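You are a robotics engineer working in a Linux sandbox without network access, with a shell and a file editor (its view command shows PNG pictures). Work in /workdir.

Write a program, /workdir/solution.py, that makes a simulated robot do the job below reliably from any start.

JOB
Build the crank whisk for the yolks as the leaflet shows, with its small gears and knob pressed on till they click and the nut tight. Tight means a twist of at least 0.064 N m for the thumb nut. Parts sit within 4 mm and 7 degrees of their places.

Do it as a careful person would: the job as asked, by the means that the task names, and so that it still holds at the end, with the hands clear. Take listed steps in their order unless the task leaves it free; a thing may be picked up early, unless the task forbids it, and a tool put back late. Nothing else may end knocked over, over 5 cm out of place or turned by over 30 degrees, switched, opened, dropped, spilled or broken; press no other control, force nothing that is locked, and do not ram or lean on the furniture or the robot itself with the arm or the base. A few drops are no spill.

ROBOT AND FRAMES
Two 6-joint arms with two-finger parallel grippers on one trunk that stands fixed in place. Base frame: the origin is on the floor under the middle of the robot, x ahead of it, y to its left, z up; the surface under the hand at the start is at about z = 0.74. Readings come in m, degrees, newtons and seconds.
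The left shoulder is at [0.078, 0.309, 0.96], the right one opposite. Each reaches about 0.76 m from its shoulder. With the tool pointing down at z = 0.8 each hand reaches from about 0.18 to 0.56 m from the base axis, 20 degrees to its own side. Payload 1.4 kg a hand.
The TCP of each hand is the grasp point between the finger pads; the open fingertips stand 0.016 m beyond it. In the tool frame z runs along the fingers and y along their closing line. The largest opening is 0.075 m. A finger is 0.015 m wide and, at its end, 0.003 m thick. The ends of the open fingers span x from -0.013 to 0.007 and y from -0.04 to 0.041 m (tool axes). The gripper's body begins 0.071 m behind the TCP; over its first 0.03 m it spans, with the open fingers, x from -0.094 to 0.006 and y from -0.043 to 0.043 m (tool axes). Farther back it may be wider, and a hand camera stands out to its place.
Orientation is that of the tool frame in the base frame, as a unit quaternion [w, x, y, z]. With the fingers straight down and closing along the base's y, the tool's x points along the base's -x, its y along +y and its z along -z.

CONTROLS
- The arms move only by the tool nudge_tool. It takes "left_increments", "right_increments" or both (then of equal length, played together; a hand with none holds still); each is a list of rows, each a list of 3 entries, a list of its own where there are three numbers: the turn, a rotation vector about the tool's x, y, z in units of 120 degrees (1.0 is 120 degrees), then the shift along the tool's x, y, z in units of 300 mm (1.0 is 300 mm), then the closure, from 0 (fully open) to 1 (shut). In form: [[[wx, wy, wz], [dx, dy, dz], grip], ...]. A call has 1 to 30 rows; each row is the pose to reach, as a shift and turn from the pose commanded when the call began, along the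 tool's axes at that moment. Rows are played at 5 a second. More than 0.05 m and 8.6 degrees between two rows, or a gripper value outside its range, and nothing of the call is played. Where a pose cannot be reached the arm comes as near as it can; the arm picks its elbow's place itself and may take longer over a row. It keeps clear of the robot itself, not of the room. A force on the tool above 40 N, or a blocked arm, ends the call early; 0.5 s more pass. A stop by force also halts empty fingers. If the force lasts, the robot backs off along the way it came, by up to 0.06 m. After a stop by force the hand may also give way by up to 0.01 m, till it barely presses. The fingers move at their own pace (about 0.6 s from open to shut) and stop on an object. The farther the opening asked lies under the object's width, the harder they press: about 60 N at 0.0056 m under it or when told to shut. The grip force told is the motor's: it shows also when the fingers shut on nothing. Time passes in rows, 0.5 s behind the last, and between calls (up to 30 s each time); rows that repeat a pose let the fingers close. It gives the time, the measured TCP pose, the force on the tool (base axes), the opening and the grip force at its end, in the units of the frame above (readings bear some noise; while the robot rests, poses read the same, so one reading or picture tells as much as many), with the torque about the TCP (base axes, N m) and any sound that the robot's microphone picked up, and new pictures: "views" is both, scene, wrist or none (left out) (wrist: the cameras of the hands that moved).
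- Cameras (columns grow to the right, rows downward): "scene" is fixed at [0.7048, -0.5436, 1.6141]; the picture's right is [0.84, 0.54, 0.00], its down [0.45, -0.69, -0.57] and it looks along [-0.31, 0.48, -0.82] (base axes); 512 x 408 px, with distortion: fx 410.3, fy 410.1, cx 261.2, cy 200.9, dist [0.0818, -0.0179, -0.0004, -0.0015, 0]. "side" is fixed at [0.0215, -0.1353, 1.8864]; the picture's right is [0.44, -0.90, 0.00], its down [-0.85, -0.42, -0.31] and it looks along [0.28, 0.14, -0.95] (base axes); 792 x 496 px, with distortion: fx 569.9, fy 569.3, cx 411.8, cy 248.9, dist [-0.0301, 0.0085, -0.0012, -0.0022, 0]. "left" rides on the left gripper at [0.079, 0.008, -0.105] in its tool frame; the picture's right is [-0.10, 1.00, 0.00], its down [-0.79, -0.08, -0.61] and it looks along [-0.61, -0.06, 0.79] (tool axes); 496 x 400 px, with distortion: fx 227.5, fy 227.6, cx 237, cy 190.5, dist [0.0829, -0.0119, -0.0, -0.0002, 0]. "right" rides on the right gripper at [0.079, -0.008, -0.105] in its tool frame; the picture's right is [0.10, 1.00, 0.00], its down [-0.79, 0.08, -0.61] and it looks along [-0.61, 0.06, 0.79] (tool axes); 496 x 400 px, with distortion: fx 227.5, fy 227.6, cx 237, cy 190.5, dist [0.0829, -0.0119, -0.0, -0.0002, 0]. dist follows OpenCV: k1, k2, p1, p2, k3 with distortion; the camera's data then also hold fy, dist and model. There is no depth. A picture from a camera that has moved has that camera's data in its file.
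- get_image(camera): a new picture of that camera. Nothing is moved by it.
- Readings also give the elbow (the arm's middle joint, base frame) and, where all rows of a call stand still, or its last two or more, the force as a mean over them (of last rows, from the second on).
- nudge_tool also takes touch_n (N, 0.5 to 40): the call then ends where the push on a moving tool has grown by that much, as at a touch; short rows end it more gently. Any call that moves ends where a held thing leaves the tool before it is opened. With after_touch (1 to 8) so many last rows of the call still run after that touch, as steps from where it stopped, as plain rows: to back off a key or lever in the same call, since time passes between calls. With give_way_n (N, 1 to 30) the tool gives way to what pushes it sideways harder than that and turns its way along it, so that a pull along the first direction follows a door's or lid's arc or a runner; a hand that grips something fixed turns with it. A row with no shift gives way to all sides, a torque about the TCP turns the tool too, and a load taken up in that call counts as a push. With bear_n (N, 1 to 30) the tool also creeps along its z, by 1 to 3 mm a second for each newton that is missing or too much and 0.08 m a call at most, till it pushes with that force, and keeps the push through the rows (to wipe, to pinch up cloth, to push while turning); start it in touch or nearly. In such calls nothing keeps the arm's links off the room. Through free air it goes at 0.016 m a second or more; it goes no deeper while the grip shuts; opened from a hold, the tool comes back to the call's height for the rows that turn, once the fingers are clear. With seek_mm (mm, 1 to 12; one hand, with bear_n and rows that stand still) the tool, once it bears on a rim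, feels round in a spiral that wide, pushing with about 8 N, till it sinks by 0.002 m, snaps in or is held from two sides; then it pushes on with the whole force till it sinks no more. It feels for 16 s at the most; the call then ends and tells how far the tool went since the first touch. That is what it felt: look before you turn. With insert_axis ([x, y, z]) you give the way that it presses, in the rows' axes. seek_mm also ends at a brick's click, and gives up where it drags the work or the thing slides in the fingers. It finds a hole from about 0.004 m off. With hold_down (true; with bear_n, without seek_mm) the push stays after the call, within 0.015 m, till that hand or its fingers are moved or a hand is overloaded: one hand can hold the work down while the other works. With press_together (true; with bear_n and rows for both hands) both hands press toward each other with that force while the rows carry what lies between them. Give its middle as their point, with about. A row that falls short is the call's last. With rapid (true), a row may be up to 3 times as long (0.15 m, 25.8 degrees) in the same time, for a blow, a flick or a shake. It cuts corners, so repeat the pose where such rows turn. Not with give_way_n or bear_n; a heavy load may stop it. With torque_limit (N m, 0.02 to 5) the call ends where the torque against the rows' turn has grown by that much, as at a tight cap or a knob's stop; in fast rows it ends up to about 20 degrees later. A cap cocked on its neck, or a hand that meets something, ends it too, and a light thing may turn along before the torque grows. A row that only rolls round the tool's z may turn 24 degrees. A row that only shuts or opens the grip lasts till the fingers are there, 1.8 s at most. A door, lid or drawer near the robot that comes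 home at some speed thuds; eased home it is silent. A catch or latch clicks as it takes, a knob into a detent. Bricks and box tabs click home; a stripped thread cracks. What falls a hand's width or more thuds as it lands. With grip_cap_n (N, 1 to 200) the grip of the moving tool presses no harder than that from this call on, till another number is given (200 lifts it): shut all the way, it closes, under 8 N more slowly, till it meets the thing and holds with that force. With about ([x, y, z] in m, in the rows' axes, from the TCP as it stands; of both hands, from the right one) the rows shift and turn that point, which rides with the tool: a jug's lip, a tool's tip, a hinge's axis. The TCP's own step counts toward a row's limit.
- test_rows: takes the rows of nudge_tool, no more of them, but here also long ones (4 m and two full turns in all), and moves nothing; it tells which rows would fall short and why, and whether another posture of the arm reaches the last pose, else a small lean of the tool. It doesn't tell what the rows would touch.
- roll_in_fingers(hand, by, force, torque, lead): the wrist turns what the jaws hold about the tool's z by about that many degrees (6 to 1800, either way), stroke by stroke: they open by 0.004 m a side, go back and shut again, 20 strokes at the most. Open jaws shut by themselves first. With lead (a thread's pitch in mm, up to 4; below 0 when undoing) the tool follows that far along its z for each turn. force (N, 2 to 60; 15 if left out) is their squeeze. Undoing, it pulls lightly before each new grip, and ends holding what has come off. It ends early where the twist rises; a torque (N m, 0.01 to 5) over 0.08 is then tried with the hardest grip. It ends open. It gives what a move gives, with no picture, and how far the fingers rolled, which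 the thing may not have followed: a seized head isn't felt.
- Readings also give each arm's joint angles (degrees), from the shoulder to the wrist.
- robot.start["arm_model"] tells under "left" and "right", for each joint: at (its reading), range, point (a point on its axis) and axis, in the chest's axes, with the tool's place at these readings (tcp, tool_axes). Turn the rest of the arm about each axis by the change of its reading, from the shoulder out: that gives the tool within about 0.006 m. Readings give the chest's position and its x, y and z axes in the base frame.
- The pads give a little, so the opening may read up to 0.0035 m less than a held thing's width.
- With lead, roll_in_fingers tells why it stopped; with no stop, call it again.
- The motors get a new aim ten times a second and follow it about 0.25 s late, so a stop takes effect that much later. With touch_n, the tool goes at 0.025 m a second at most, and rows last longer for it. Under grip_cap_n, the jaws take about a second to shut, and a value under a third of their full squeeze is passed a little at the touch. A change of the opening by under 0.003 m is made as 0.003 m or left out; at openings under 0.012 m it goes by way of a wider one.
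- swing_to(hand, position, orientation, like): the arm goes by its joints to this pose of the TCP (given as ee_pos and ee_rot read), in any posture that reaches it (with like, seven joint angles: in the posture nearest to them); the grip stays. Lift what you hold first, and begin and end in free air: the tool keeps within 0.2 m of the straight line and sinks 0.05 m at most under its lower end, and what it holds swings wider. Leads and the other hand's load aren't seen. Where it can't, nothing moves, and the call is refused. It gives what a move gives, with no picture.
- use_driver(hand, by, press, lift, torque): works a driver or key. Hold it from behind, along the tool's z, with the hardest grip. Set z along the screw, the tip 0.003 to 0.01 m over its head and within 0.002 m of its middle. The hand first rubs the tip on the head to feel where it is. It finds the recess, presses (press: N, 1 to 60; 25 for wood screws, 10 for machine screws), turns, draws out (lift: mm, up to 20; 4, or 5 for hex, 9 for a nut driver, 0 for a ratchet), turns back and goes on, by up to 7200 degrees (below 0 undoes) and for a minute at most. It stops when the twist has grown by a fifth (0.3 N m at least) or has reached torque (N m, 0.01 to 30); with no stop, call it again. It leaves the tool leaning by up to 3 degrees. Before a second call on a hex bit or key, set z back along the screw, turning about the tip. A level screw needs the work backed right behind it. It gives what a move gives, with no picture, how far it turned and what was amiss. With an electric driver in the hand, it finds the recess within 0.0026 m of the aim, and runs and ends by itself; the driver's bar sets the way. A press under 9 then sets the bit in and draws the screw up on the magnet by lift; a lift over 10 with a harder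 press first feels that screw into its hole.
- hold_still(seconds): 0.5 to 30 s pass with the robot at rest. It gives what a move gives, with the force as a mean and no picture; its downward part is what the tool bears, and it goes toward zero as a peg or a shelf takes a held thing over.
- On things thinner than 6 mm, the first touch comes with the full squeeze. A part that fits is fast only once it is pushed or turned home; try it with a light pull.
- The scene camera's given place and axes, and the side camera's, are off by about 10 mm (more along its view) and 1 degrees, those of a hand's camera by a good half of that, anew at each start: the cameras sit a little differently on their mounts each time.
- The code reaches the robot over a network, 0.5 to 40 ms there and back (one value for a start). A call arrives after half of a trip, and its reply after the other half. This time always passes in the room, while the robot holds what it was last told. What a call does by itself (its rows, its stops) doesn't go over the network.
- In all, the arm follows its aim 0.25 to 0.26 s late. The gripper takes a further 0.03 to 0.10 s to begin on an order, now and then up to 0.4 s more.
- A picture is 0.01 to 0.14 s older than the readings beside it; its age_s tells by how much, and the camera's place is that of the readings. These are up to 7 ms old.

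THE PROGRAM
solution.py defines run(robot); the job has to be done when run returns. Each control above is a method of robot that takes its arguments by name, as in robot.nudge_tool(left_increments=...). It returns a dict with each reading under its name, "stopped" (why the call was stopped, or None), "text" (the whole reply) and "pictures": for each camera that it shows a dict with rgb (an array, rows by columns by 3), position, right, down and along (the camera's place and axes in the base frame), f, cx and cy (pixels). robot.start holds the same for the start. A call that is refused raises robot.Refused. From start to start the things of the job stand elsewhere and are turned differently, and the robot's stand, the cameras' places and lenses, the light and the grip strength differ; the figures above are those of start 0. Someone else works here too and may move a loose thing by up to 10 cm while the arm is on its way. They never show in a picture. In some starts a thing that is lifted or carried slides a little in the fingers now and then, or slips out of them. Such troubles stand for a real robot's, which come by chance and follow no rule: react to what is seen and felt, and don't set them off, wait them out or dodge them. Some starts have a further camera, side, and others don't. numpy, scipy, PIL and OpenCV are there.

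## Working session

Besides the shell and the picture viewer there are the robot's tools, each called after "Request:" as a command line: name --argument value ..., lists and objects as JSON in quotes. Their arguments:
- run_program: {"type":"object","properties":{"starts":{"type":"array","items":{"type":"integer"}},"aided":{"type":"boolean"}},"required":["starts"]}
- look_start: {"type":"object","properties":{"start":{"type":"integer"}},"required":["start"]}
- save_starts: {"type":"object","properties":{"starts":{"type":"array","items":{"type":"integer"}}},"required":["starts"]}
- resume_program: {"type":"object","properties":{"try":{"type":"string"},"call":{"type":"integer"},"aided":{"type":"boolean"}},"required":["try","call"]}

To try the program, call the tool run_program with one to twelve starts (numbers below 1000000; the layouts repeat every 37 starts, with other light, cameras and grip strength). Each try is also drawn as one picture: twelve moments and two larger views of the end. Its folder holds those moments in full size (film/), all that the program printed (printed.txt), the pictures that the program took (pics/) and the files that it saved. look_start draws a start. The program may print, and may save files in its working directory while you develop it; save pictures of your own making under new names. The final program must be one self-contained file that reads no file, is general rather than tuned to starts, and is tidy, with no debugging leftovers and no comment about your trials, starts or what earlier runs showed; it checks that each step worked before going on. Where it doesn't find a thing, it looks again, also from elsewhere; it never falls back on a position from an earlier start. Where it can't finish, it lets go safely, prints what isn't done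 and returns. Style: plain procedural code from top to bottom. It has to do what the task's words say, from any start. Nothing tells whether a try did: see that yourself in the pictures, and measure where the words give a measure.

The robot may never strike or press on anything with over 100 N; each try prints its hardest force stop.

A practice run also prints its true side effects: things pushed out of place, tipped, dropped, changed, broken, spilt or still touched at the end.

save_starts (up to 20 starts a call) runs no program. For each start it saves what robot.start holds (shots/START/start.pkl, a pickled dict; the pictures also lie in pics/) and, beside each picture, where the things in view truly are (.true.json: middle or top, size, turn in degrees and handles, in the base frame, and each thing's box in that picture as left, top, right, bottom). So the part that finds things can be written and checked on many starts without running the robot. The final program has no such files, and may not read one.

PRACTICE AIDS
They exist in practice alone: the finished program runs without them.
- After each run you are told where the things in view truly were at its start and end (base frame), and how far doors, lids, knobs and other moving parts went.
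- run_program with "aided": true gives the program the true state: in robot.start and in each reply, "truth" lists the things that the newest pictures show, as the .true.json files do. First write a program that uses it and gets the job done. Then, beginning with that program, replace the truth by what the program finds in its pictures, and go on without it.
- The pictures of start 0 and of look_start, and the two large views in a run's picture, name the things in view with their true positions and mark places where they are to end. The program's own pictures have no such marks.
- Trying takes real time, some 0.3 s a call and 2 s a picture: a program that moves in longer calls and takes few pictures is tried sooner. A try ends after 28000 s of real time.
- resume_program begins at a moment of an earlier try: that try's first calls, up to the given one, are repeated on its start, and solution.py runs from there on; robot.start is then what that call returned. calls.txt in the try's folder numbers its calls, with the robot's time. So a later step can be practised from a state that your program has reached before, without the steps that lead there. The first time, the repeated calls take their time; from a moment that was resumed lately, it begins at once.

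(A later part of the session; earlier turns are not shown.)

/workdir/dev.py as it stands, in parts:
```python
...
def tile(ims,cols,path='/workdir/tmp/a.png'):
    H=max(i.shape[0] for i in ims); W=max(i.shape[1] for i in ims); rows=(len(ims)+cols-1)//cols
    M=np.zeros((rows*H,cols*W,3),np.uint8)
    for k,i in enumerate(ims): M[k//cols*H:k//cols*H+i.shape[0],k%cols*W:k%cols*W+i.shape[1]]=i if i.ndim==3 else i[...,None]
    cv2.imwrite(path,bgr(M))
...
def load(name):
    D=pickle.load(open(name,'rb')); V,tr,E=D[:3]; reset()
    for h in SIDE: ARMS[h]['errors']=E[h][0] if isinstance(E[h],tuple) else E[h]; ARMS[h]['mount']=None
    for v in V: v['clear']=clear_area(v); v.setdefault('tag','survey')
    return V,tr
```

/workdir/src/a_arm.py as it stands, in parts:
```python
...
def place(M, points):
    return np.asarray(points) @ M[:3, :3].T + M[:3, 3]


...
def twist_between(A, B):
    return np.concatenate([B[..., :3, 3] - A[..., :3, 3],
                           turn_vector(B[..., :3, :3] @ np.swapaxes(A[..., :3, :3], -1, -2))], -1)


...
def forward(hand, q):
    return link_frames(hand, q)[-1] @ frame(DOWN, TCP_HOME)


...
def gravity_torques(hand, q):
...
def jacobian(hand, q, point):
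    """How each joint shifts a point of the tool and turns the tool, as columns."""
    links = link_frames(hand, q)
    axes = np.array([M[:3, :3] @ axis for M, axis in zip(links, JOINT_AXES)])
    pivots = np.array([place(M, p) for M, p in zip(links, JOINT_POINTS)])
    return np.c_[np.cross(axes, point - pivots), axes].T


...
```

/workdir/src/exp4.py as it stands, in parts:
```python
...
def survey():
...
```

Request:
run_program --starts '[1,3,4,7,9,12,15,19,22,25,30,33]' --aided true

```text
start 1: the program ran to its end; ended at 185 s after 99 calls; force stops 0; side effects: none; picture: runs/008_start1/film.png
truly, at the start (base frame, m): beating bowl middle [0.448, 0.18, 0.784], turned -90.0 degrees; wire beater middle [0.385, 0.33, 0.763], turned -52.0 degrees; wire beater middle [0.498, 0.318, 0.755], turned 114.0 degrees; gear lid middle [0.464, 0.582, 0.789], turned -121.0 degrees; drive gear middle [0.583, -0.228, 0.776], turned -87.0 degrees; gear cover middle [0.328, -0.139, 0.767], turned 59.0 degrees; crank arm middle [0.596, 0.23, 0.75], turned 154.0 degrees; small gear middle [0.419, 0.002, 0.758], turned 6.0 degrees; small gear middle [0.347, 0.231, 0.748], turned 96.0 degrees; thumb nut middle [0.407, 0.073, 0.747], turned -14.0 degrees; crank knob middle [0.557, -0.032, 0.762], turned 161.0 degrees; beater board middle [0.482, 0.467, 0.753], turned -71.0 degrees; gear board middle [0.478, -0.132, 0.745], turned -100.0 degrees
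truly, at the end (base frame, m): beating bowl middle [0.448, 0.18, 0.784], turned -90.0 degrees; wire beater middle [0.385, 0.33, 0.763], turned -52.0 degrees; wire beater middle [0.498, 0.318, 0.755], turned 114.0 degrees; gear lid middle [0.464, 0.582, 0.789], turned -121.0 degrees; drive gear middle [0.583, -0.228, 0.776], turned -87.0 degrees; gear cover middle [0.328, -0.139, 0.767], turned 59.0 degrees; crank arm middle [0.596, 0.23, 0.75], turned 154.0 degrees; small gear middle [0.419, 0.002, 0.758], turned 6.0 degrees; small gear middle [0.347, 0.231, 0.748], turned 96.0 degrees; thumb nut middle [0.407, 0.073, 0.747], turned -14.0 degrees; crank knob middle [0.557, -0.032, 0.762], turned 161.0 degrees; gear board middle [0.478, -0.132, 0.745], turned -100.0 degrees
cal 0.24

start 3: the program ran to its end; ended at 185 s after 99 calls; force stops 0; side effects: none; picture: runs/008_start3/film.png
truly, at the start (base frame, m): beating bowl middle [0.548, 0.13, 0.784], turned -90.0 degrees; wire beater middle [0.402, 0.479, 0.756], turned 70.0 degrees; wire beater middle [0.41, 0.073, 0.755], turned -133.0 degrees; gear lid middle [0.625, 0.431, 0.789], turned -61.0 degrees; drive gear middle [0.496, -0.319, 0.773], turned 104.0 degrees; gear cover middle [0.668, -0.064, 0.767], turned 109.0 degrees; crank arm middle [0.67, 0.119, 0.75], turned 123.0 degrees; small gear middle [0.526, 0.014, 0.748], turned 8.0 degrees; small gear middle [0.467, -0.04, 0.758], turned -150.0 degrees; thumb nut middle [0.51, -0.151, 0.757], turned -44.0 degrees; crank knob middle [0.708, -0.412, 0.752], turned -60.0 degrees; beater board middle [0.552, 0.397, 0.753], turned -107.0 degrees; gear board middle [0.583, -0.17, 0.745], turned -89.0 degrees
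truly, at the end (base frame, m): beating bowl middle [0.548, 0.13, 0.784], turned -90.0 degrees; wire beater middle [0.402, 0.479, 0.756], turned 70.0 degrees; wire beater middle [0.41, 0.073, 0.755], turned -133.0 degrees; gear lid middle [0.625, 0.431, 0.789], turned -61.0 degrees; drive gear middle [0.496, -0.319, 0.773], turned 104.0 degrees; gear cover middle [0.668, -0.064, 0.767], turned 109.0 degrees; crank arm middle [0.67, 0.119, 0.75], turned 123.0 degrees; small gear middle [0.526, 0.014, 0.748], turned 8.0 degrees; small gear middle [0.467, -0.04, 0.758], turned -150.0 degrees; thumb nut middle [0.51, -0.151, 0.757], turned -44.0 degrees; crank knob middle [0.708, -0.412, 0.752], turned -60.0 degrees; gear board middle [0.583, -0.17, 0.745], turned -89.0 degrees
cal 0.23

start 4: the program ran to its end; ended at 193 s after 99 calls; force stops 0; side effects: none; picture: runs/008_start4/film.png
truly, at the start (base frame, m): beating bowl middle [0.436, 0.098, 0.784], turned -75.0 degrees; wire beater middle [0.541, 0.296, 0.765], turned -163.0 degrees; wire beater middle [0.237, 0.436, 0.755], turned 160.0 degrees; gear lid middle [0.538, 0.434, 0.789], turned -172.0 degrees; drive gear middle [0.52, -0.377, 0.766], turned 177.0 degrees; gear cover middle [0.503, -0.076, 0.767], turned 90.0 degrees; crank arm middle [0.258, 0.076, 0.75], turned 18.0 degrees; small gear middle [0.242, -0.269, 0.758], turned 79.0 degrees; small gear middle [0.414, -0.256, 0.758], turned -148.0 degrees; thumb nut middle [0.306, -0.312, 0.753], turned 88.0 degrees; crank knob middle [0.252, -0.053, 0.762], turned -121.0 degrees; beater board middle [0.442, 0.355, 0.753], turned -84.0 degrees; gear board middle [0.388, -0.171, 0.745], turned -92.0 degrees
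truly, at the end (base frame, m): beating bowl middle [0.436, 0.098, 0.784], turned -75.0 degrees; wire beater middle [0.541, 0.296, 0.765], turned -163.0 degrees; wire beater middle [0.237, 0.436, 0.755], turned 160.0 degrees; gear lid middle [0.538, 0.434, 0.789], turned -172.0 degrees; drive gear middle [0.52, -0.377, 0.766], turned 177.0 degrees; gear cover middle [0.503, -0.076, 0.767], turned 90.0 degrees; crank arm middle [0.258, 0.076, 0.75], turned 18.0 degrees; small gear middle [0.242, -0.269, 0.758], turned 79.0 degrees; small gear middle [0.414, -0.256, 0.758], turned -148.0 degrees; thumb nut middle [0.306, -0.312, 0.753], turned 88.0 degrees; crank knob middle [0.252, -0.053, 0.762], turned -121.0 degrees; gear board middle [0.388, -0.171, 0.745], turned -92.0 degrees; beater board middle [0.442, 0.355, 0.753], turned -84.0 degrees
cal 0.27

start 7: the program ran to its end; ended at 187 s after 99 calls; force stops 0; side effects: none; picture: runs/008_start7/film.png
truly, at the start (base frame, m): beating bowl middle [0.483, -0.008, 0.784], turned -95.0 degrees; wire beater middle [0.621, 0.197, 0.756], turned -162.0 degrees; wire beater middle [0.376, -0.02, 0.755], turned 24.0 degrees; gear lid middle [0.545, 0.395, 0.789], turned -99.0 degrees; drive gear middle [0.624, -0.407, 0.771], turned 123.0 degrees; gear cover middle [0.618, -0.185, 0.767], turned -19.0 degrees; crank arm middle [0.352, -0.181, 0.76], turned 136.0 degrees; small gear middle [0.663, -0.068, 0.748], turned 172.0 degrees; small gear middle [0.34, -0.371, 0.75], turned -148.0 degrees; thumb nut middle [0.532, -0.437, 0.747], turned -176.0 degrees; crank knob middle [0.334, -0.308, 0.752], turned 162.0 degrees; beater board middle [0.523, 0.33, 0.753], turned -87.0 degrees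; gear board middle [0.511, -0.251, 0.745], turned -87.0 degrees
truly, at the end (base frame, m): beating bowl middle [0.483, -0.008, 0.784], turned -95.0 degrees; wire beater middle [0.621, 0.197, 0.756], turned -162.0 degrees; wire beater middle [0.376, -0.02, 0.755], turned 24.0 degrees; gear lid middle [0.545, 0.395, 0.789], turned -99.0 degrees; drive gear middle [0.624, -0.407, 0.771], turned 123.0 degrees; gear cover middle [0.618, -0.185, 0.767], turned -19.0 degrees; crank arm middle [0.352, -0.181, 0.76], turned 136.0 degrees; small gear middle [0.663, -0.068, 0.748], turned 172.0 degrees; small gear middle [0.34, -0.371, 0.75], turned -148.0 degrees; thumb nut middle [0.532, -0.437, 0.747], turned -176.0 degrees; crank knob middle [0.334, -0.308, 0.752], turned 162.0 degrees; beater board middle [0.523, 0.33, 0.753], turned -87.0 degrees; whisk leaflet middle [0.867, 0.041, 0.873], turned -93.0 degrees; gear board middle [0.511, -0.251, 0.745], turned -87.0 degrees
cal 0.22

start 9: the program ran to its end; ended at 182 s after 99 calls; force stops 0; side effects: none; picture: runs/008_start9/film.png
truly, at the start (base frame, m): beating bowl middle [0.38, 0.153, 0.784], turned -95.0 degrees; wire beater middle [0.349, 0.297, 0.756], turned 11.0 degrees; wire beater middle [0.501, 0.333, 0.765], turned 96.0 degrees; gear lid middle [0.482, 0.504, 0.789], turned -89.0 degrees; drive gear middle [0.424, -0.21, 0.776], turned -165.0 degrees; gear cover middle [0.545, -0.041, 0.765], turned -177.0 degrees; crank arm middle [0.355, -0.043, 0.76], turned -55.0 degrees; small gear middle [0.552, 0.067, 0.748], turned 129.0 degrees; small gear middle [0.225, -0.222, 0.748], turned -29.0 degrees; thumb nut middle [0.521, -0.27, 0.757], turned 136.0 degrees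; crank knob middle [0.337, -0.275, 0.762], turned -168.0 degrees; gear board middle [0.413, -0.146, 0.745], turned -91.0 degrees; beater board middle [0.412, 0.442, 0.753], turned -101.0 degrees
truly, at the end (base frame, m): beating bowl middle [0.38, 0.153, 0.784], turned -95.0 degrees; wire beater middle [0.349, 0.297, 0.756], turned 11.0 degrees; wire beater middle [0.501, 0.333, 0.765], turned 96.0 degrees; gear lid middle [0.482, 0.504, 0.789], turned -89.0 degrees; drive gear middle [0.424, -0.21, 0.776], turned -165.0 degrees; gear cover middle [0.545, -0.041, 0.765], turned -177.0 degrees; crank arm middle [0.355, -0.043, 0.76], turned -55.0 degrees; small gear middle [0.552, 0.067, 0.748], turned 129.0 degrees; small gear middle [0.225, -0.222, 0.748], turned -29.0 degrees; thumb nut middle [0.521, -0.27, 0.757], turned 136.0 degrees; crank knob middle [0.337, -0.275, 0.762], turned -168.0 degrees; gear board middle [0.413, -0.146, 0.745], turned -91.0 degrees
cal 0.22

start 12: the program ran to its end; ended at 192 s after 99 calls; force stops 0; side effects: none; picture: runs/008_start12/film.png
truly, at the start (base frame, m): beating bowl middle [0.545, 0.137, 0.784], turned -95.0 degrees; wire beater middle [0.421, 0.5, 0.755], turned -75.0 degrees; wire beater middle [0.389, 0.285, 0.755], turned 95.0 degrees; gear lid middle [0.647, 0.348, 0.789], turned 12.0 degrees; drive gear middle [0.491, 0.004, 0.772], turned 88.0 degrees; gear cover middle [0.726, -0.197, 0.767], turned 10.0 degrees; crank arm middle [0.545, -0.207, 0.76], turned -169.0 degrees; small gear middle [0.384, -0.175, 0.748], turned 114.0 degrees; small gear middle [0.373, 0.201, 0.748], turned 21.0 degrees; thumb nut middle [0.512, -0.13, 0.757], turned 89.0 degrees;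 crank knob middle [0.617, -0.259, 0.762], turned 9.0 degrees; beater board middle [0.592, 0.379, 0.753], turned -85.0 degrees
truly, at the end (base frame, m): beating bowl middle [0.545, 0.137, 0.784], turned -95.0 degrees; wire beater middle [0.421, 0.5, 0.755], turned -75.0 degrees; wire beater middle [0.389, 0.285, 0.755], turned 95.0 degrees; gear lid middle [0.647, 0.348, 0.789], turned 12.0 degrees; drive gear middle [0.455, 0.043, 0.766], turned 103.0 degrees; gear cover middle [0.726, -0.197, 0.767], turned 10.0 degrees; crank arm middle [0.545, -0.207, 0.76], turned -169.0 degrees; small gear middle [0.384, -0.175, 0.748], turned 114.0 degrees; small gear middle [0.373, 0.201, 0.748], turned 21.0 degrees; thumb nut middle [0.512, -0.13, 0.757], turned 89.0 degrees; crank knob middle [0.614, -0.259, 0.762], turned 9.0 degrees; gear board middle [0.568, -0.15, 0.745], turned -90.0 degrees; beater board middle [0.592, 0.379, 0.753], turned -85.0 degrees
cal 0.25

start 15: the program ran to its end; ended at 192 s after 99 calls; force stops 0; side effects: none; picture: runs/008_start15/film.png
truly, at the start (base frame, m): beating bowl middle [0.506, 0.217, 0.784], turned -65.0 degrees; wire beater middle [0.547, 0.686, 0.756], turned -84.0 degrees; wire beater middle [0.343, 0.178, 0.755], turned 98.0 degrees; gear lid middle [0.589, 0.474, 0.789], turned 180.0 degrees; drive gear middle [0.458, -0.12, 0.776], turned -97.0 degrees; gear cover middle [0.613, -0.02, 0.767], turned 35.0 degrees; crank arm middle [0.526, -0.228, 0.75], turned 1.0 degrees; small gear middle [0.615, -0.192, 0.758], turned -8.0 degrees; small gear middle [0.317, 0.116, 0.748], turned -163.0 degrees; thumb nut middle [0.673, -0.239, 0.747], turned -137.0 degrees; crank knob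 middle [0.467, 0.078, 0.752], turned 127.0 degrees; beater board middle [0.529, 0.549, 0.753], turned -100.0 degrees
truly, at the end (base frame, m): beating bowl middle [0.506, 0.217, 0.784], turned -65.0 degrees; wire beater middle [0.547, 0.686, 0.756], turned -84.0 degrees; wire beater middle [0.343, 0.178, 0.755], turned 98.0 degrees; gear lid middle [0.589, 0.474, 0.789], turned 180.0 degrees; drive gear middle [0.458, -0.12, 0.776], turned -97.0 degrees; gear cover middle [0.613, -0.02, 0.767], turned 35.0 degrees; crank arm middle [0.526, -0.228, 0.75], turned 1.0 degrees; small gear middle [0.615, -0.192, 0.758], turned -8.0 degrees; small gear middle [0.317, 0.116, 0.748], turned -163.0 degrees; thumb nut middle [0.673, -0.239, 0.747], turned -137.0 degrees; crank knob middle [0.467, 0.078, 0.752], turned 127.0 degrees; gear board middle [0.516, -0.079, 0.745], turned -95.0 degrees
cal 0.27

start 19: the program ran to its end; ended at 188 s after 99 calls; force stops 0; side effects: none; picture: runs/008_start19/film.png
truly, at the start (base frame, m): beating bowl middle [0.522, 0.11, 0.784], turned -91.0 degrees; wire beater middle [0.358, 0.329, 0.755], turned -175.0 degrees; wire beater middle [0.439, 0.255, 0.755], turned -40.0 degrees; gear lid middle [0.58, 0.373, 0.789], turned 24.0 degrees; drive gear middle [0.397, -0.315, 0.772], turned -19.0 degrees; gear cover middle [0.628, -0.063, 0.766], turned -15.0 degrees; crank arm middle [0.394, -0.073, 0.76], turned 116.0 degrees; small gear middle [0.698, -0.237, 0.75], turned 118.0 degrees; small gear middle [0.324, 0.013, 0.748], turned 114.0 degrees; thumb nut middle [0.501, -0.285, 0.757], turned -3.0 degrees; crank knob middle [0.668, -0.313, 0.752], turned 38.0 degrees
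truly, at the end (base frame, m): beating bowl middle [0.522, 0.11, 0.784], turned -91.0 degrees; wire beater middle [0.358, 0.329, 0.755], turned -175.0 degrees; wire beater middle [0.439, 0.255, 0.755], turned -40.0 degrees; gear lid middle [0.58, 0.373, 0.789], turned 24.0 degrees; drive gear middle [0.397, -0.315, 0.772], turned -19.0 degrees; gear cover middle [0.628, -0.063, 0.766], turned -15.0 degrees; crank arm middle [0.394, -0.073, 0.76], turned 116.0 degrees; small gear middle [0.698, -0.237, 0.75], turned 118.0 degrees; small gear middle [0.324, 0.013, 0.748], turned 114.0 degrees; thumb nut middle [0.501, -0.285, 0.757], turned -3.0 degrees; crank knob middle [0.668, -0.313, 0.752], turned 38.0 degrees; gear board middle [0.515, -0.164, 0.745], turned -91.0 degrees; whisk leaflet middle [0.842, 0.126, 0.873], turned -84.0 degrees
cal 0.24

start 22: the program ran to its end; ended at 148 s after 81 calls; force stops 0; side effects: none; picture: runs/008_start22/film.png
truly, at the start (base frame, m): beating bowl middle [0.529, 0.097, 0.784], turned -93.0 degrees; wire beater middle [0.347, 0.275, 0.758], turned 120.0 degrees; wire beater middle [0.54, 0.23, 0.757], turned -31.0 degrees; gear lid middle [0.555, 0.467, 0.789], turned -26.0 degrees; drive gear middle [0.675, -0.362, 0.772], turned -167.0 degrees; gear cover middle [0.603, -0.145, 0.767], turned -95.0 degrees; crank arm middle [0.447, -0.056, 0.76], turned 66.0 degrees; small gear middle [0.343, 0.056, 0.748], turned -80.0 degrees; small gear middle [0.318, -0.31, 0.748], turned 17.0 degrees; thumb nut middle [0.475, -0.273, 0.757], turned -52.0 degrees; crank knob middle [0.339, -0.123, 0.752], turned 117.0 degrees; gear board middle [0.523, -0.193, 0.745], turned -95.0 degrees
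truly, at the end (base frame, m): beating bowl middle [0.529, 0.097, 0.784], turned -93.0 degrees; wire beater middle [0.347, 0.275, 0.758], turned 120.0 degrees; wire beater middle [0.54, 0.23, 0.757], turned -31.0 degrees; gear lid middle [0.555, 0.467, 0.789], turned -26.0 degrees; drive gear middle [0.675, -0.362, 0.772], turned -167.0 degrees; gear cover middle [0.603, -0.145, 0.767], turned -95.0 degrees; crank arm middle [0.447, -0.056, 0.76], turned 66.0 degrees; small gear middle [0.343, 0.056, 0.748], turned -80.0 degrees; small gear middle [0.318, -0.31, 0.748], turned 17.0 degrees; thumb nut middle [0.475, -0.273, 0.757], turned -52.0 degrees; crank knob middle [0.339, -0.123, 0.752], turned 117.0 degrees; beater board middle [0.508, 0.385, 0.753], turned -96.0 degrees; gear board middle [0.523, -0.193, 0.745], turned -95.0 degrees
cal 0.22

start 25: the program ran to its end; ended at 187 s after 99 calls; force stops 0; side effects: none; picture: runs/008_start25/film.png
truly, at the start (base frame, m): beating bowl middle [0.486, 0.111, 0.784], turned -76.0 degrees; wire beater middle [0.288, 0.444, 0.755], turned 73.0 degrees; wire beater middle [0.292, 0.233, 0.755], turned -169.0 degrees; gear lid middle [0.543, 0.51, 0.789], turned -52.0 degrees; drive gear middle [0.582, -0.361, 0.766], turned -127.0 degrees; gear cover middle [0.573, -0.205, 0.767], turned -30.0 degrees; crank arm middle [0.291, 0.129, 0.75], turned -15.0 degrees; small gear middle [0.273, -0.239, 0.748], turned 172.0 degrees; small gear middle [0.563, -0.037, 0.752], turned 57.0 degrees; thumb nut middle [0.284, -0.196, 0.747], turned 24.0 degrees; crank knob middle [0.371, -0.074, 0.762], turned -93.0 degrees; beater board middle [0.48, 0.435, 0.753], turned -95.0 degrees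; gear board middle [0.496, -0.179, 0.745], turned -93.0 degrees
truly, at the end (base frame, m): beating bowl middle [0.486, 0.111, 0.784], turned -76.0 degrees; wire beater middle [0.288, 0.444, 0.755], turned 73.0 degrees; wire beater middle [0.292, 0.233, 0.755], turned -169.0 degrees; gear lid middle [0.543, 0.51, 0.789], turned -52.0 degrees; drive gear middle [0.582, -0.361, 0.766], turned -127.0 degrees; gear cover middle [0.573, -0.205, 0.767], turned -30.0 degrees; crank arm middle [0.291, 0.129, 0.75], turned -15.0 degrees; small gear middle [0.273, -0.239, 0.748], turned 172.0 degrees; small gear middle [0.563, -0.037, 0.752], turned 57.0 degrees; thumb nut middle [0.284, -0.196, 0.747], turned 24.0 degrees; crank knob middle [0.371, -0.074, 0.762], turned -93.0 degrees; beater board middle [0.48, 0.435, 0.753], turned -95.0 degrees; whisk leaflet middle [0.775, 0.148, 0.873], turned -91.0 degrees
cal 0.29

start 30: the program ran to its end; ended at 185 s after 99 calls; force stops 0; side effects: none; picture: runs/008_start30/film.png
truly, at the start (base frame, m): beating bowl middle [0.519, 0.16, 0.784], turned -72.0 degrees; wire beater middle [0.345, 0.287, 0.755], turned 77.0 degrees; wire beater middle [0.344, 0.16, 0.755], turned -162.0 degrees; gear lid middle [0.581, 0.385, 0.789], turned 180.0 degrees; drive gear middle [0.659, -0.168, 0.776], turned 44.0 degrees; gear cover middle [0.52, -0.035, 0.767], turned -2.0 degrees; crank arm middle [0.335, -0.078, 0.75], turned -80.0 degrees; small gear middle [0.406, -0.187, 0.758], turned 7.0 degrees; small gear middle [0.397, -0.018, 0.758], turned 80.0 degrees; thumb nut middle [0.37, 0.089, 0.747], turned 90.0 degrees; crank knob middle [0.471, -0.245, 0.762], turned -112.0 degrees; beater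 board middle [0.552, 0.483, 0.753], turned -99.0 degrees
truly, at the end (base frame, m): beating bowl middle [0.519, 0.16, 0.784], turned -72.0 degrees; wire beater middle [0.345, 0.287, 0.755], turned 77.0 degrees; wire beater middle [0.344, 0.16, 0.755], turned -162.0 degrees; gear lid middle [0.581, 0.385, 0.789], turned 180.0 degrees; drive gear middle [0.659, -0.168, 0.776], turned 44.0 degrees; gear cover middle [0.52, -0.035, 0.767], turned -2.0 degrees; crank arm middle [0.335, -0.078, 0.75], turned -80.0 degrees; small gear middle [0.406, -0.187, 0.758], turned 7.0 degrees; small gear middle [0.397, -0.018, 0.758], turned 80.0 degrees; thumb nut middle [0.37, 0.089, 0.747], turned 90.0 degrees; crank knob middle [0.471, -0.245, 0.762], turned -112.0 degrees; gear board middle [0.521, -0.127, 0.745], turned -79.0 degrees
cal 0.26

start 33: the program ran to its end; ended at 186 s after 99 calls; force stops 0; side effects: none; picture: runs/008_start33/film.png
truly, at the start (base frame, m): beating bowl middle [0.456, 0.094, 0.784], turned -95.0 degrees; wire beater middle [0.293, 0.135, 0.755], turned -84.0 degrees; wire beater middle [0.326, 0.496, 0.756], turned 45.0 degrees; gear lid middle [0.54, 0.384, 0.789], turned 175.0 degrees; drive gear middle [0.505, -0.276, 0.776], turned 32.0 degrees; gear cover middle [0.496, -0.1, 0.767], turned 13.0 degrees; crank arm middle [0.642, -0.303, 0.75], turned -32.0 degrees; small gear middle [0.644, -0.017, 0.748], turned -24.0 degrees; small gear middle [0.545, -0.38, 0.748], turned -142.0 degrees; thumb nut middle [0.369, -0.191, 0.757], turned -74.0 degrees; crank knob middle [0.361, -0.328, 0.762], turned 175.0 degrees; beater board middle [0.485, 0.39, 0.753], turned -105.0 degrees
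truly, at the end (base frame, m): beating bowl middle [0.456, 0.094, 0.784], turned -95.0 degrees; wire beater middle [0.293, 0.135, 0.755], turned -84.0 degrees; wire beater middle [0.326, 0.496, 0.756], turned 45.0 degrees; gear lid middle [0.54, 0.384, 0.789], turned 175.0 degrees; drive gear middle [0.505, -0.276, 0.776], turned 32.0 degrees; gear cover middle [0.496, -0.1, 0.767], turned 13.0 degrees; crank arm middle [0.642, -0.303, 0.75], turned -32.0 degrees; small gear middle [0.644, -0.017, 0.748], turned -24.0 degrees; small gear middle [0.545, -0.38, 0.748], turned -142.0 degrees; thumb nut middle [0.369, -0.191, 0.757], turned -74.0 degrees; crank knob middle [0.361, -0.328, 0.762], turned 175.0 degrees; gear board middle [0.45, -0.196, 0.745], turned -91.0 degrees
cal 0.31
```

```bash
cd /workdir && cat > t.py <<'EOF'
from dev import *
E={}; X=[];Y=[]
for f in sorted(glob.glob('runs/008_*/log.pkl')):
    L=pickle.load(open(f,'rb')); out=[]
    for l in L:
        e=(l['tool'][:3,3]-l['M'][:3,3])*1000
        if l['tag'] in('swing','side','down','hover'): E.setdefault(l['tag'],[]).append(np.r_[e,np.degrees(l['sag'])])
        J=jacobian('left',l['q'],forward('left',l['q'])[:3,3]); X.append(l['aim']-l['q']); Y.append(J.T@np.r_[l['F'],l['T']])
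        if l['tag']=='touch': low=place(l['tool'],[0.0058,0,0.0143])[2]; out.append('%.1f/%.1f'%((low-.74)*1000,l['F'][2]))
    print(f[9:-8],out)
    if f.endswith('t1/log.pkl') or f.endswith('t3/log.pkl'):
        t0=[l for l in L if l['tag']=='touch'][-1]
        for l in L:
            if l['tag'][0]=='push': print('  ',l['tag'][1],l['F'],l['T'],twist_between(t0['tool'],l['tool'])*[1e3,1e3,1e3,57.3,57.3,57.3],l['stopped'])
for k,e in E.items(): e=np.array(e); print(k,e.mean(0),e.std(0))
X=np.array(X);Y=np.array(Y)
for j in range(6): p=np.polyfit(X[:,j],Y[:,j],1); print(j,p,np.std(Y[:,j]-np.polyval(p,X[:,j])),np.std(Y[:,j]))
print(L[-1]['text'])
EOF
python3 t.py
```

```text
start1 ['5.1/0.3', '1.6/-0.1', '1.3/2.2', '1.2/3.2', '1.0/5.5', '0.9/6.5']
   [0, 0, -5] [-0.7, 0.2, 3.9] [0.03, -0.02, -0.02] [-0.56  0.28 -0.28  0.08  0.16  0.13] None
   [0, 0, -10] [-1.1, 0.3, 9.6] [0.0, -0.01, -0.02] [-1.02  0.33 -0.68  0.03  0.26  0.05] None
   [3, 0, -10] [-1.8, -0.3, 7.9] [-0.02, 0.0, -0.01] [-0.2   0.45 -0.27  0.22  0.1  -0.21] None
   [0, 3, -10] [-0.9, -1.6, 11.9] [0.0, -0.04, -0.04] [-1.08  1.59 -1.05  0.32  0.13 -0.16] None
   [0, 0, -15] [0.3, 0.7, 14.9] [0.05, -0.01, 0.04] [-1.21  0.06 -1.29  0.08  0.15  0.07] None
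   [0, 0, -20] [-0.9, -0.6, 18.3] [0.1, -0.06, 0.03] [-2.12  0.39 -1.68  0.04  0.26  0.05] None
   [0, 0, -25] [0.4, -0.5, 21.9] [0.11, -0.05, 0.02] [-3.95  1.92 -3.13  0.27  0.59  0.03] None
   [0, 0, -10] [0.1, -1.1, 9.4] [0.03, -0.06, 0.04] [-1.61  0.06 -0.59  0.09  0.16 -0.08] None
start12 ['9.4/2.3', '9.0/6.0', '9.0/5.4', '8.7/6.1', '8.6/6.4', '8.3/7.8']
start15 ['11.0/4.3', '10.7/7.8', '10.3/7.7', '10.2/8.4', '10.1/9.2', '9.9/9.2']
start19 ['5.0/0.0', '1.7/0.2', '0.5/1.9', '0.4/2.0', '0.3/2.1', '0.0/5.4']
start22 []
start25 ['3.2/0.6', '1.5/0.4', '0.7/0.9', '0.4/2.3', '0.2/3.2', '-0.1/6.0']
start3 ['4.8/-0.5', '1.7/1.6', '1.6/1.4', '1.5/2.1', '1.1/1.9', '1.0/4.9']
   [0, 0, -5] [0.1, 0.7, 4.9] [0.04, 0.0, -0.01] [-0.59  0.5  -0.38 -0.05  0.1   0.15] None
   [0, 0, -10] [0.8, 0.5, 9.3] [0.05, -0.05, -0.01] [-1.21  0.38 -1.64 -0.05  0.35  0.04] None
   [3, 0, -10] [-0.2, -1.1, 8.5] [0.1, 0.05, 0.04] [ 0.07  0.94 -1.13  0.21  0.11  0.02] None
   [0, 3, -10] [-0.8, -0.8, 10.0] [0.05, 0.0, -0.05] [-1.08  1.89 -1.97  0.27  0.26  0.18] None
   [0, 0, -15] [-1.2, 0.0, 13.2] [0.09, -0.05, 0.02] [-1.01  1.43 -2.67 -0.02  0.63  0.46] None
   [0, 0, -20] [0.6, -1.8, 19.0] [0.14, 0.0, 0.0] [-1.92  0.72 -3.71 -0.13  0.56  0.38] None
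   [0, 0, -25] [0.7, -0.5, 24.1] [0.22, -0.03, 0.02] [-3.81  1.58 -6.48  0.03  1.02  0.28] None
   [0, 0, -10] [0.9, -1.3, 10.0] [0.1, -0.02, 0.07] [-0.92 -0.25 -1.47 -0.18  0.42  0.21] None
start30 ['4.4/-0.3', '1.1/0.8', '1.1/1.7', '0.9/2.9', '0.7/2.2', '0.4/4.8']
start33 ['4.1/0.2', '1.7/0.4', '1.6/1.2', '1.5/3.1', '1.4/4.2', '1.2/5.9']
start4 ['4.6/-0.1', '2.8/0.3', '1.3/2.1', '1.1/4.0', '1.0/4.0', '0.6/7.1']
start7 ['5.9/0.9', '1.2/1.4', '1.2/0.4', '1.0/1.4', '0.9/3.5', '0.7/6.4']
start9 ['4.7/0.8', '2.4/1.3', '1.2/2.6', '1.2/4.1', '1.1/5.6', '1.0/7.8']
swing [-0.15  0.46 -0.55  0.01 -0.05  0.04 -0.06 -0.02 -0.06] [0.92 1.07 1.14 0.09 0.14 0.2  0.14 0.1  0.1 ]
side [-0.2  -0.1  -0.31  0.03 -0.08  0.07 -0.09 -0.   -0.05] [0.83 0.71 0.87 0.1  0.12 0.23 0.18 0.11 0.13]
down [ 0.18 -0.12  0.49  0.03 -0.09  0.13 -0.14 -0.   -0.04] [0.64 0.51 0.9  0.09 0.13 0.22 0.17 0.11 0.12]
hover [ 0.72  0.1  10.64 -0.01 -0.09  0.12 -0.08 -0.02 -0.09] [0.72 0.63 0.71 0.07 0.12 0.17 0.1  0.1  0.14]
0 [-36.15  -0.01] 0.23139849609236976 0.2579259413559532
1 [-77.64  -0.03] 0.6121265831317029 2.3298228809843584
2 [-73.47   0.09] 0.5030587050671866 1.2653798758959367
3 [-9.39 -0.01] 0.26228910072872724 0.28092224295313806
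4 [-8.32  0.  ] 0.10170544512414723 0.14533894560544006
5 [-3.54  0.  ] 0.043794856663966125 0.04639581136253712
time_s: 176.4
left_ee_pos: [0.2545, 0.0339, 0.7563]
left_ee_rot: [0.016, 0.919, 0.383, -0.093]
left_force: [-0.8, 0.1, 14.4]
left_wrist_torque: [0.0, -0.1, 0.0]
left_finger_gap: 0.0
left_finger_force: 34.0
left_joint angles: [55.7, 32.9, 0.0, 116.5, 31.1, 79.2, -79.0]
left_elbow: [0.152, 0.1649, 1.1819]
left hand out of reach, approached as far as the arm can: row 1 (row 1: the arm would meet the robot's body; short by 0.005 m and 1.0 degrees)
right_ee_pos: [0.2585, -0.4539, 1.0377]
right_ee_rot: [0.176, 0.698, 0.694, -0.001]
right_force: [1.1, -0.5, 0.2]
right_wrist_torque: [0.02, 0.0, 0.01]
right_finger_gap: 0.0
right_finger_force: 33.9
right_joint angles: [-44.8, -15.4, 0.0, 105.5, 69.6, 90.2, 45.4]
right_elbow: [0.0239, -0.2649, 1.2149]
left joints allow a turn about the tool's z of: [0.0, -210.0]
chest position: [0.0, 0.0001, 0.9599]
chest axes: [[1.0, 0.0, 0.0001], [0.0, 1.0, 0.0], [-0.0001, 0.0, 1.0]]
```

```bash
cd /workdir && cat > t.py <<'EOF'
from dev import *
R=[]
for f in sorted(glob.glob('runs/008_*/log.pkl')):
    L=pickle.load(open(f,'rb'))
    for a,l in zip(L,L[1:]):
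        if l['tag'] in('side','down','swing','hover'): R.append((l['tag'],np.degrees(l['q']-a['q']),np.degrees(l['aim']-l['q']),gravity_torques('left',l['q']),np.degrees(l['aim']-a['aim']),f))
ims=[]
for j in range(6):
    im=np.full((300,400,3),255,np.uint8); cv2.line(im,(0,150),(400,150),(200,200,200)); cv2.line(im,(200,0),(200,300),(200,200,200))
    for y in(-.4,-.2,.2,.4): cv2.line(im,(0,int(150-y*250)),(400,int(150-y*250)),(230,230,230))
    for tag,dq,e,g,da,f in R:
        x=np.sign(dq[j])*np.log1p(abs(dq[j])/.1)*30
        cv2.circle(im,(int(200+x),int(150-e[j]*250)),2,dict(side=(255,0,0),down=(0,0,255),swing=(0,160,0),hover=(0,0,0))[tag],-1)
    ims.append(im)
tile(ims,3)
for j in (1,2,3):
  for f in sorted(set(r[5] for r in R))[:12:3]:
    print(j,np.array([(r[2][j]) for r in R if r[5]==f and r[0]=='down']),np.array([(r[3][j]) for r in R if r[5]==f and r[0]=='down'])[::3])
EOF
python3 t.py
```

```text
1 [0.25 0.21 0.19 0.23 0.24 0.19 0.26 0.09 0.2 ] [6.93 9.34 7.96]
1 [0.24 0.24 0.33 0.44 0.31 0.28 0.11 0.42 0.22] [9.37 6.19 7.38]
1 [ 0.07 -0.01  0.22 -0.21  0.23  0.1   0.11  0.    0.11] [8.94 7.73 7.46]
1 [-0.08 -0.25  0.1   0.4   0.4   0.33  0.07  0.2   0.3 ] [10.76  8.56  9.32]
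2 [0.33 0.48 0.31 0.36 0.47 0.44 0.18 0.63 0.36] [5.56 5.84 5.51]
2 [ 0.19  0.17  0.17 -0.17  0.11  0.27  0.26  0.08  0.47] [5.62 5.91 5.56]
2 [0.72 0.71 0.65 0.98 0.58 0.72 0.6  0.78 0.44] [5.53 5.25 5.51]
2 [ 0.28  0.54  0.47 -0.11  0.27  0.21  0.76  0.37  0.43] [5.56 5.44 5.41]
3 [-0.28 -0.32 -0.31 -0.11 -0.2  -0.24 -0.04 -0.51 -0.19] [0.56 0.8  0.49]
3 [-0.14 -0.1  -0.18  0.11 -0.19 -0.29 -0.32 -0.16 -0.39] [0.55 1.04 0.55]
3 [-0.54 -0.54 -0.48 -0.79 -0.41 -0.61 -0.39 -0.61 -0.36] [0.47 0.24 0.5 ]
3 [-0.22 -0.51 -0.43  0.15 -0.3  -0.13 -0.69 -0.24 -0.49] [0.47 0.4  0.34]
```

View /workdir/tmp/a.png

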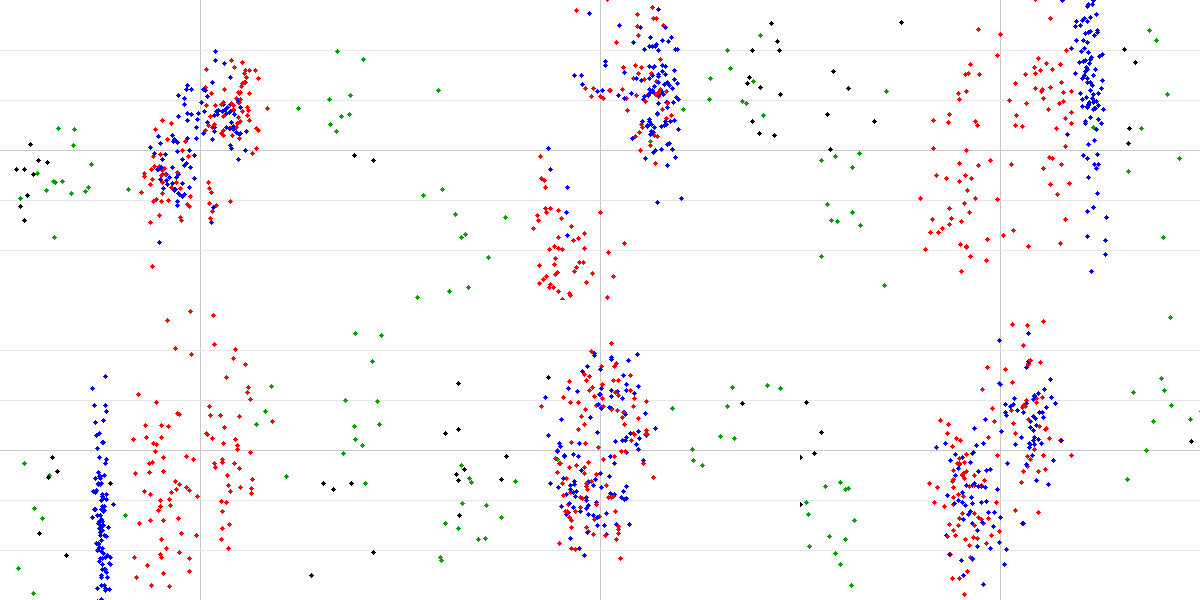

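```bash
cd /workdir && cat > t.py <<'EOF'
from dev import *
ims=[]
for s in (0,35):
    L=pickle.load(open(f'runs/007_start{s}/log.pkl','rb'))[3]
    Rr=[l for l in L if l[0]=='ramp']; A=np.degrees([l[1] for l in Rr]); Q=np.degrees([l[2] for l in Rr]); Q0=np.degrees([l[3] for l in Rr]); c=A[0]
    print('reading - picture',(Q0-Q).std(0), np.std([ (forward('left',l[3])-forward('left',l[2]))[:3,3]*1000 for l in L],0))
    for j in range(6):
        im=np.full((250,250,3),255,np.uint8)
        for D,col in((A,(0,0,0)),(Q,(255,0,0)),(Q0,(0,160,255))):
            cv2.polylines(im,[np.c_[np.arange(len(D))*5,125-(D[:,j]-c[j])*130].astype(np.int32)],False,col)
        ims.append(im)
tile(ims,6)
EOF
python3 t.py; sed -n 60,75p runs/008_start1/calls.txt | cut -c1-300
```

```text
reading - picture [0.03 0.06 0.1  0.08 0.05 0.05] [0.15 0.17 0.15]
reading - picture [0.03 0.07 0.11 0.08 0.04 0.05] [0.14 0.14 0.14]
60 107.5 s get_image
61 111.5 s nudge_tool
62 112.8 s nudge_tool
63 114.7 s nudge_tool
64 116.0 s nudge_tool
65 118.2 s nudge_tool
66 119.5 s nudge_tool
67 121.4 s nudge_tool
68 123.5 s nudge_tool
69 124.8 s nudge_tool
70 126.9 s nudge_tool
71 128.2 s nudge_tool
72 130.2 s nudge_tool
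73 131.5 s nudge_tool
74 133.4 s nudge_tool
75 135.3 s nudge_tool
```

View /workdir/tmp/a.png

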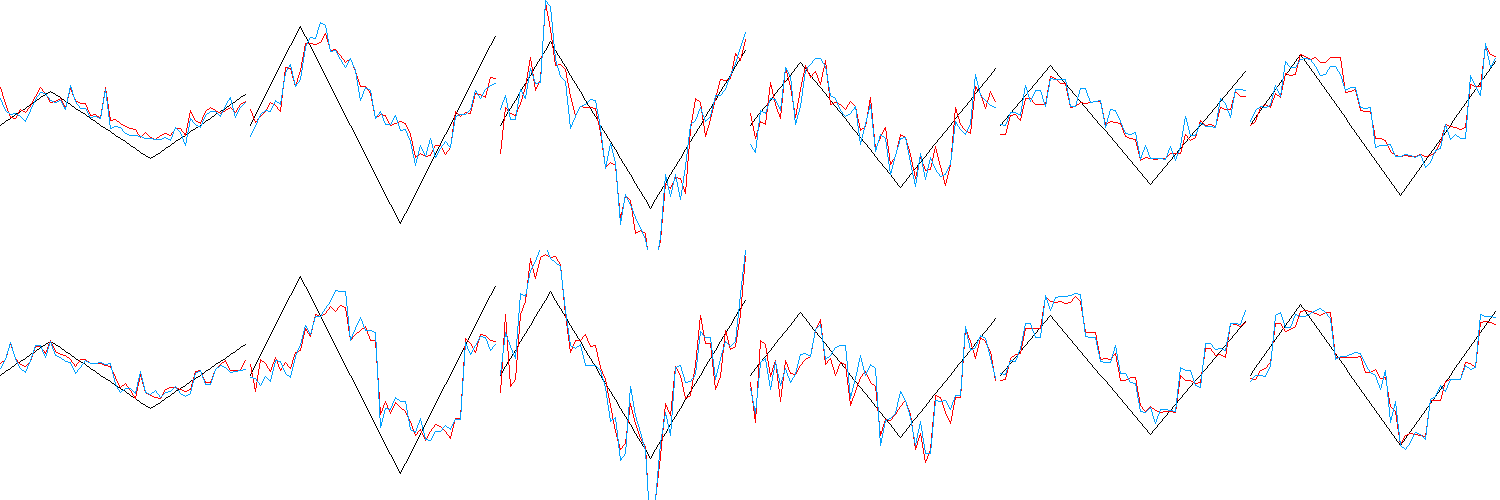

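```bash
cd /workdir
cat > t.py <<'EOF'
from dev import *
V,tr=load('tmp/cal11.pkl'); G=[v for v in V if v['tag']=='gripper']; print(len(G),[v['hand'] for v in G],G[0].keys())
tile([v['rgb'] for v in G[:6]],3)
EOF
python3 t.py; grep -n gripper src/exp2.py | cut -c1-400
```

```text
8 ['left', 'left', 'left', 'left', 'left', 'left', 'left', 'left'] dict_keys(['hand', 'rgb', 'lens', 'q', 'play', 'gap', 'tool', 'camera', 'tag', 'other', 'clear'])
30:            go('left',M,'gripper'); V[-1]['other']=(ARMS['right']['q'].copy(),ARMS['right']['play'].copy(),ARMS['right']['gap'])
```

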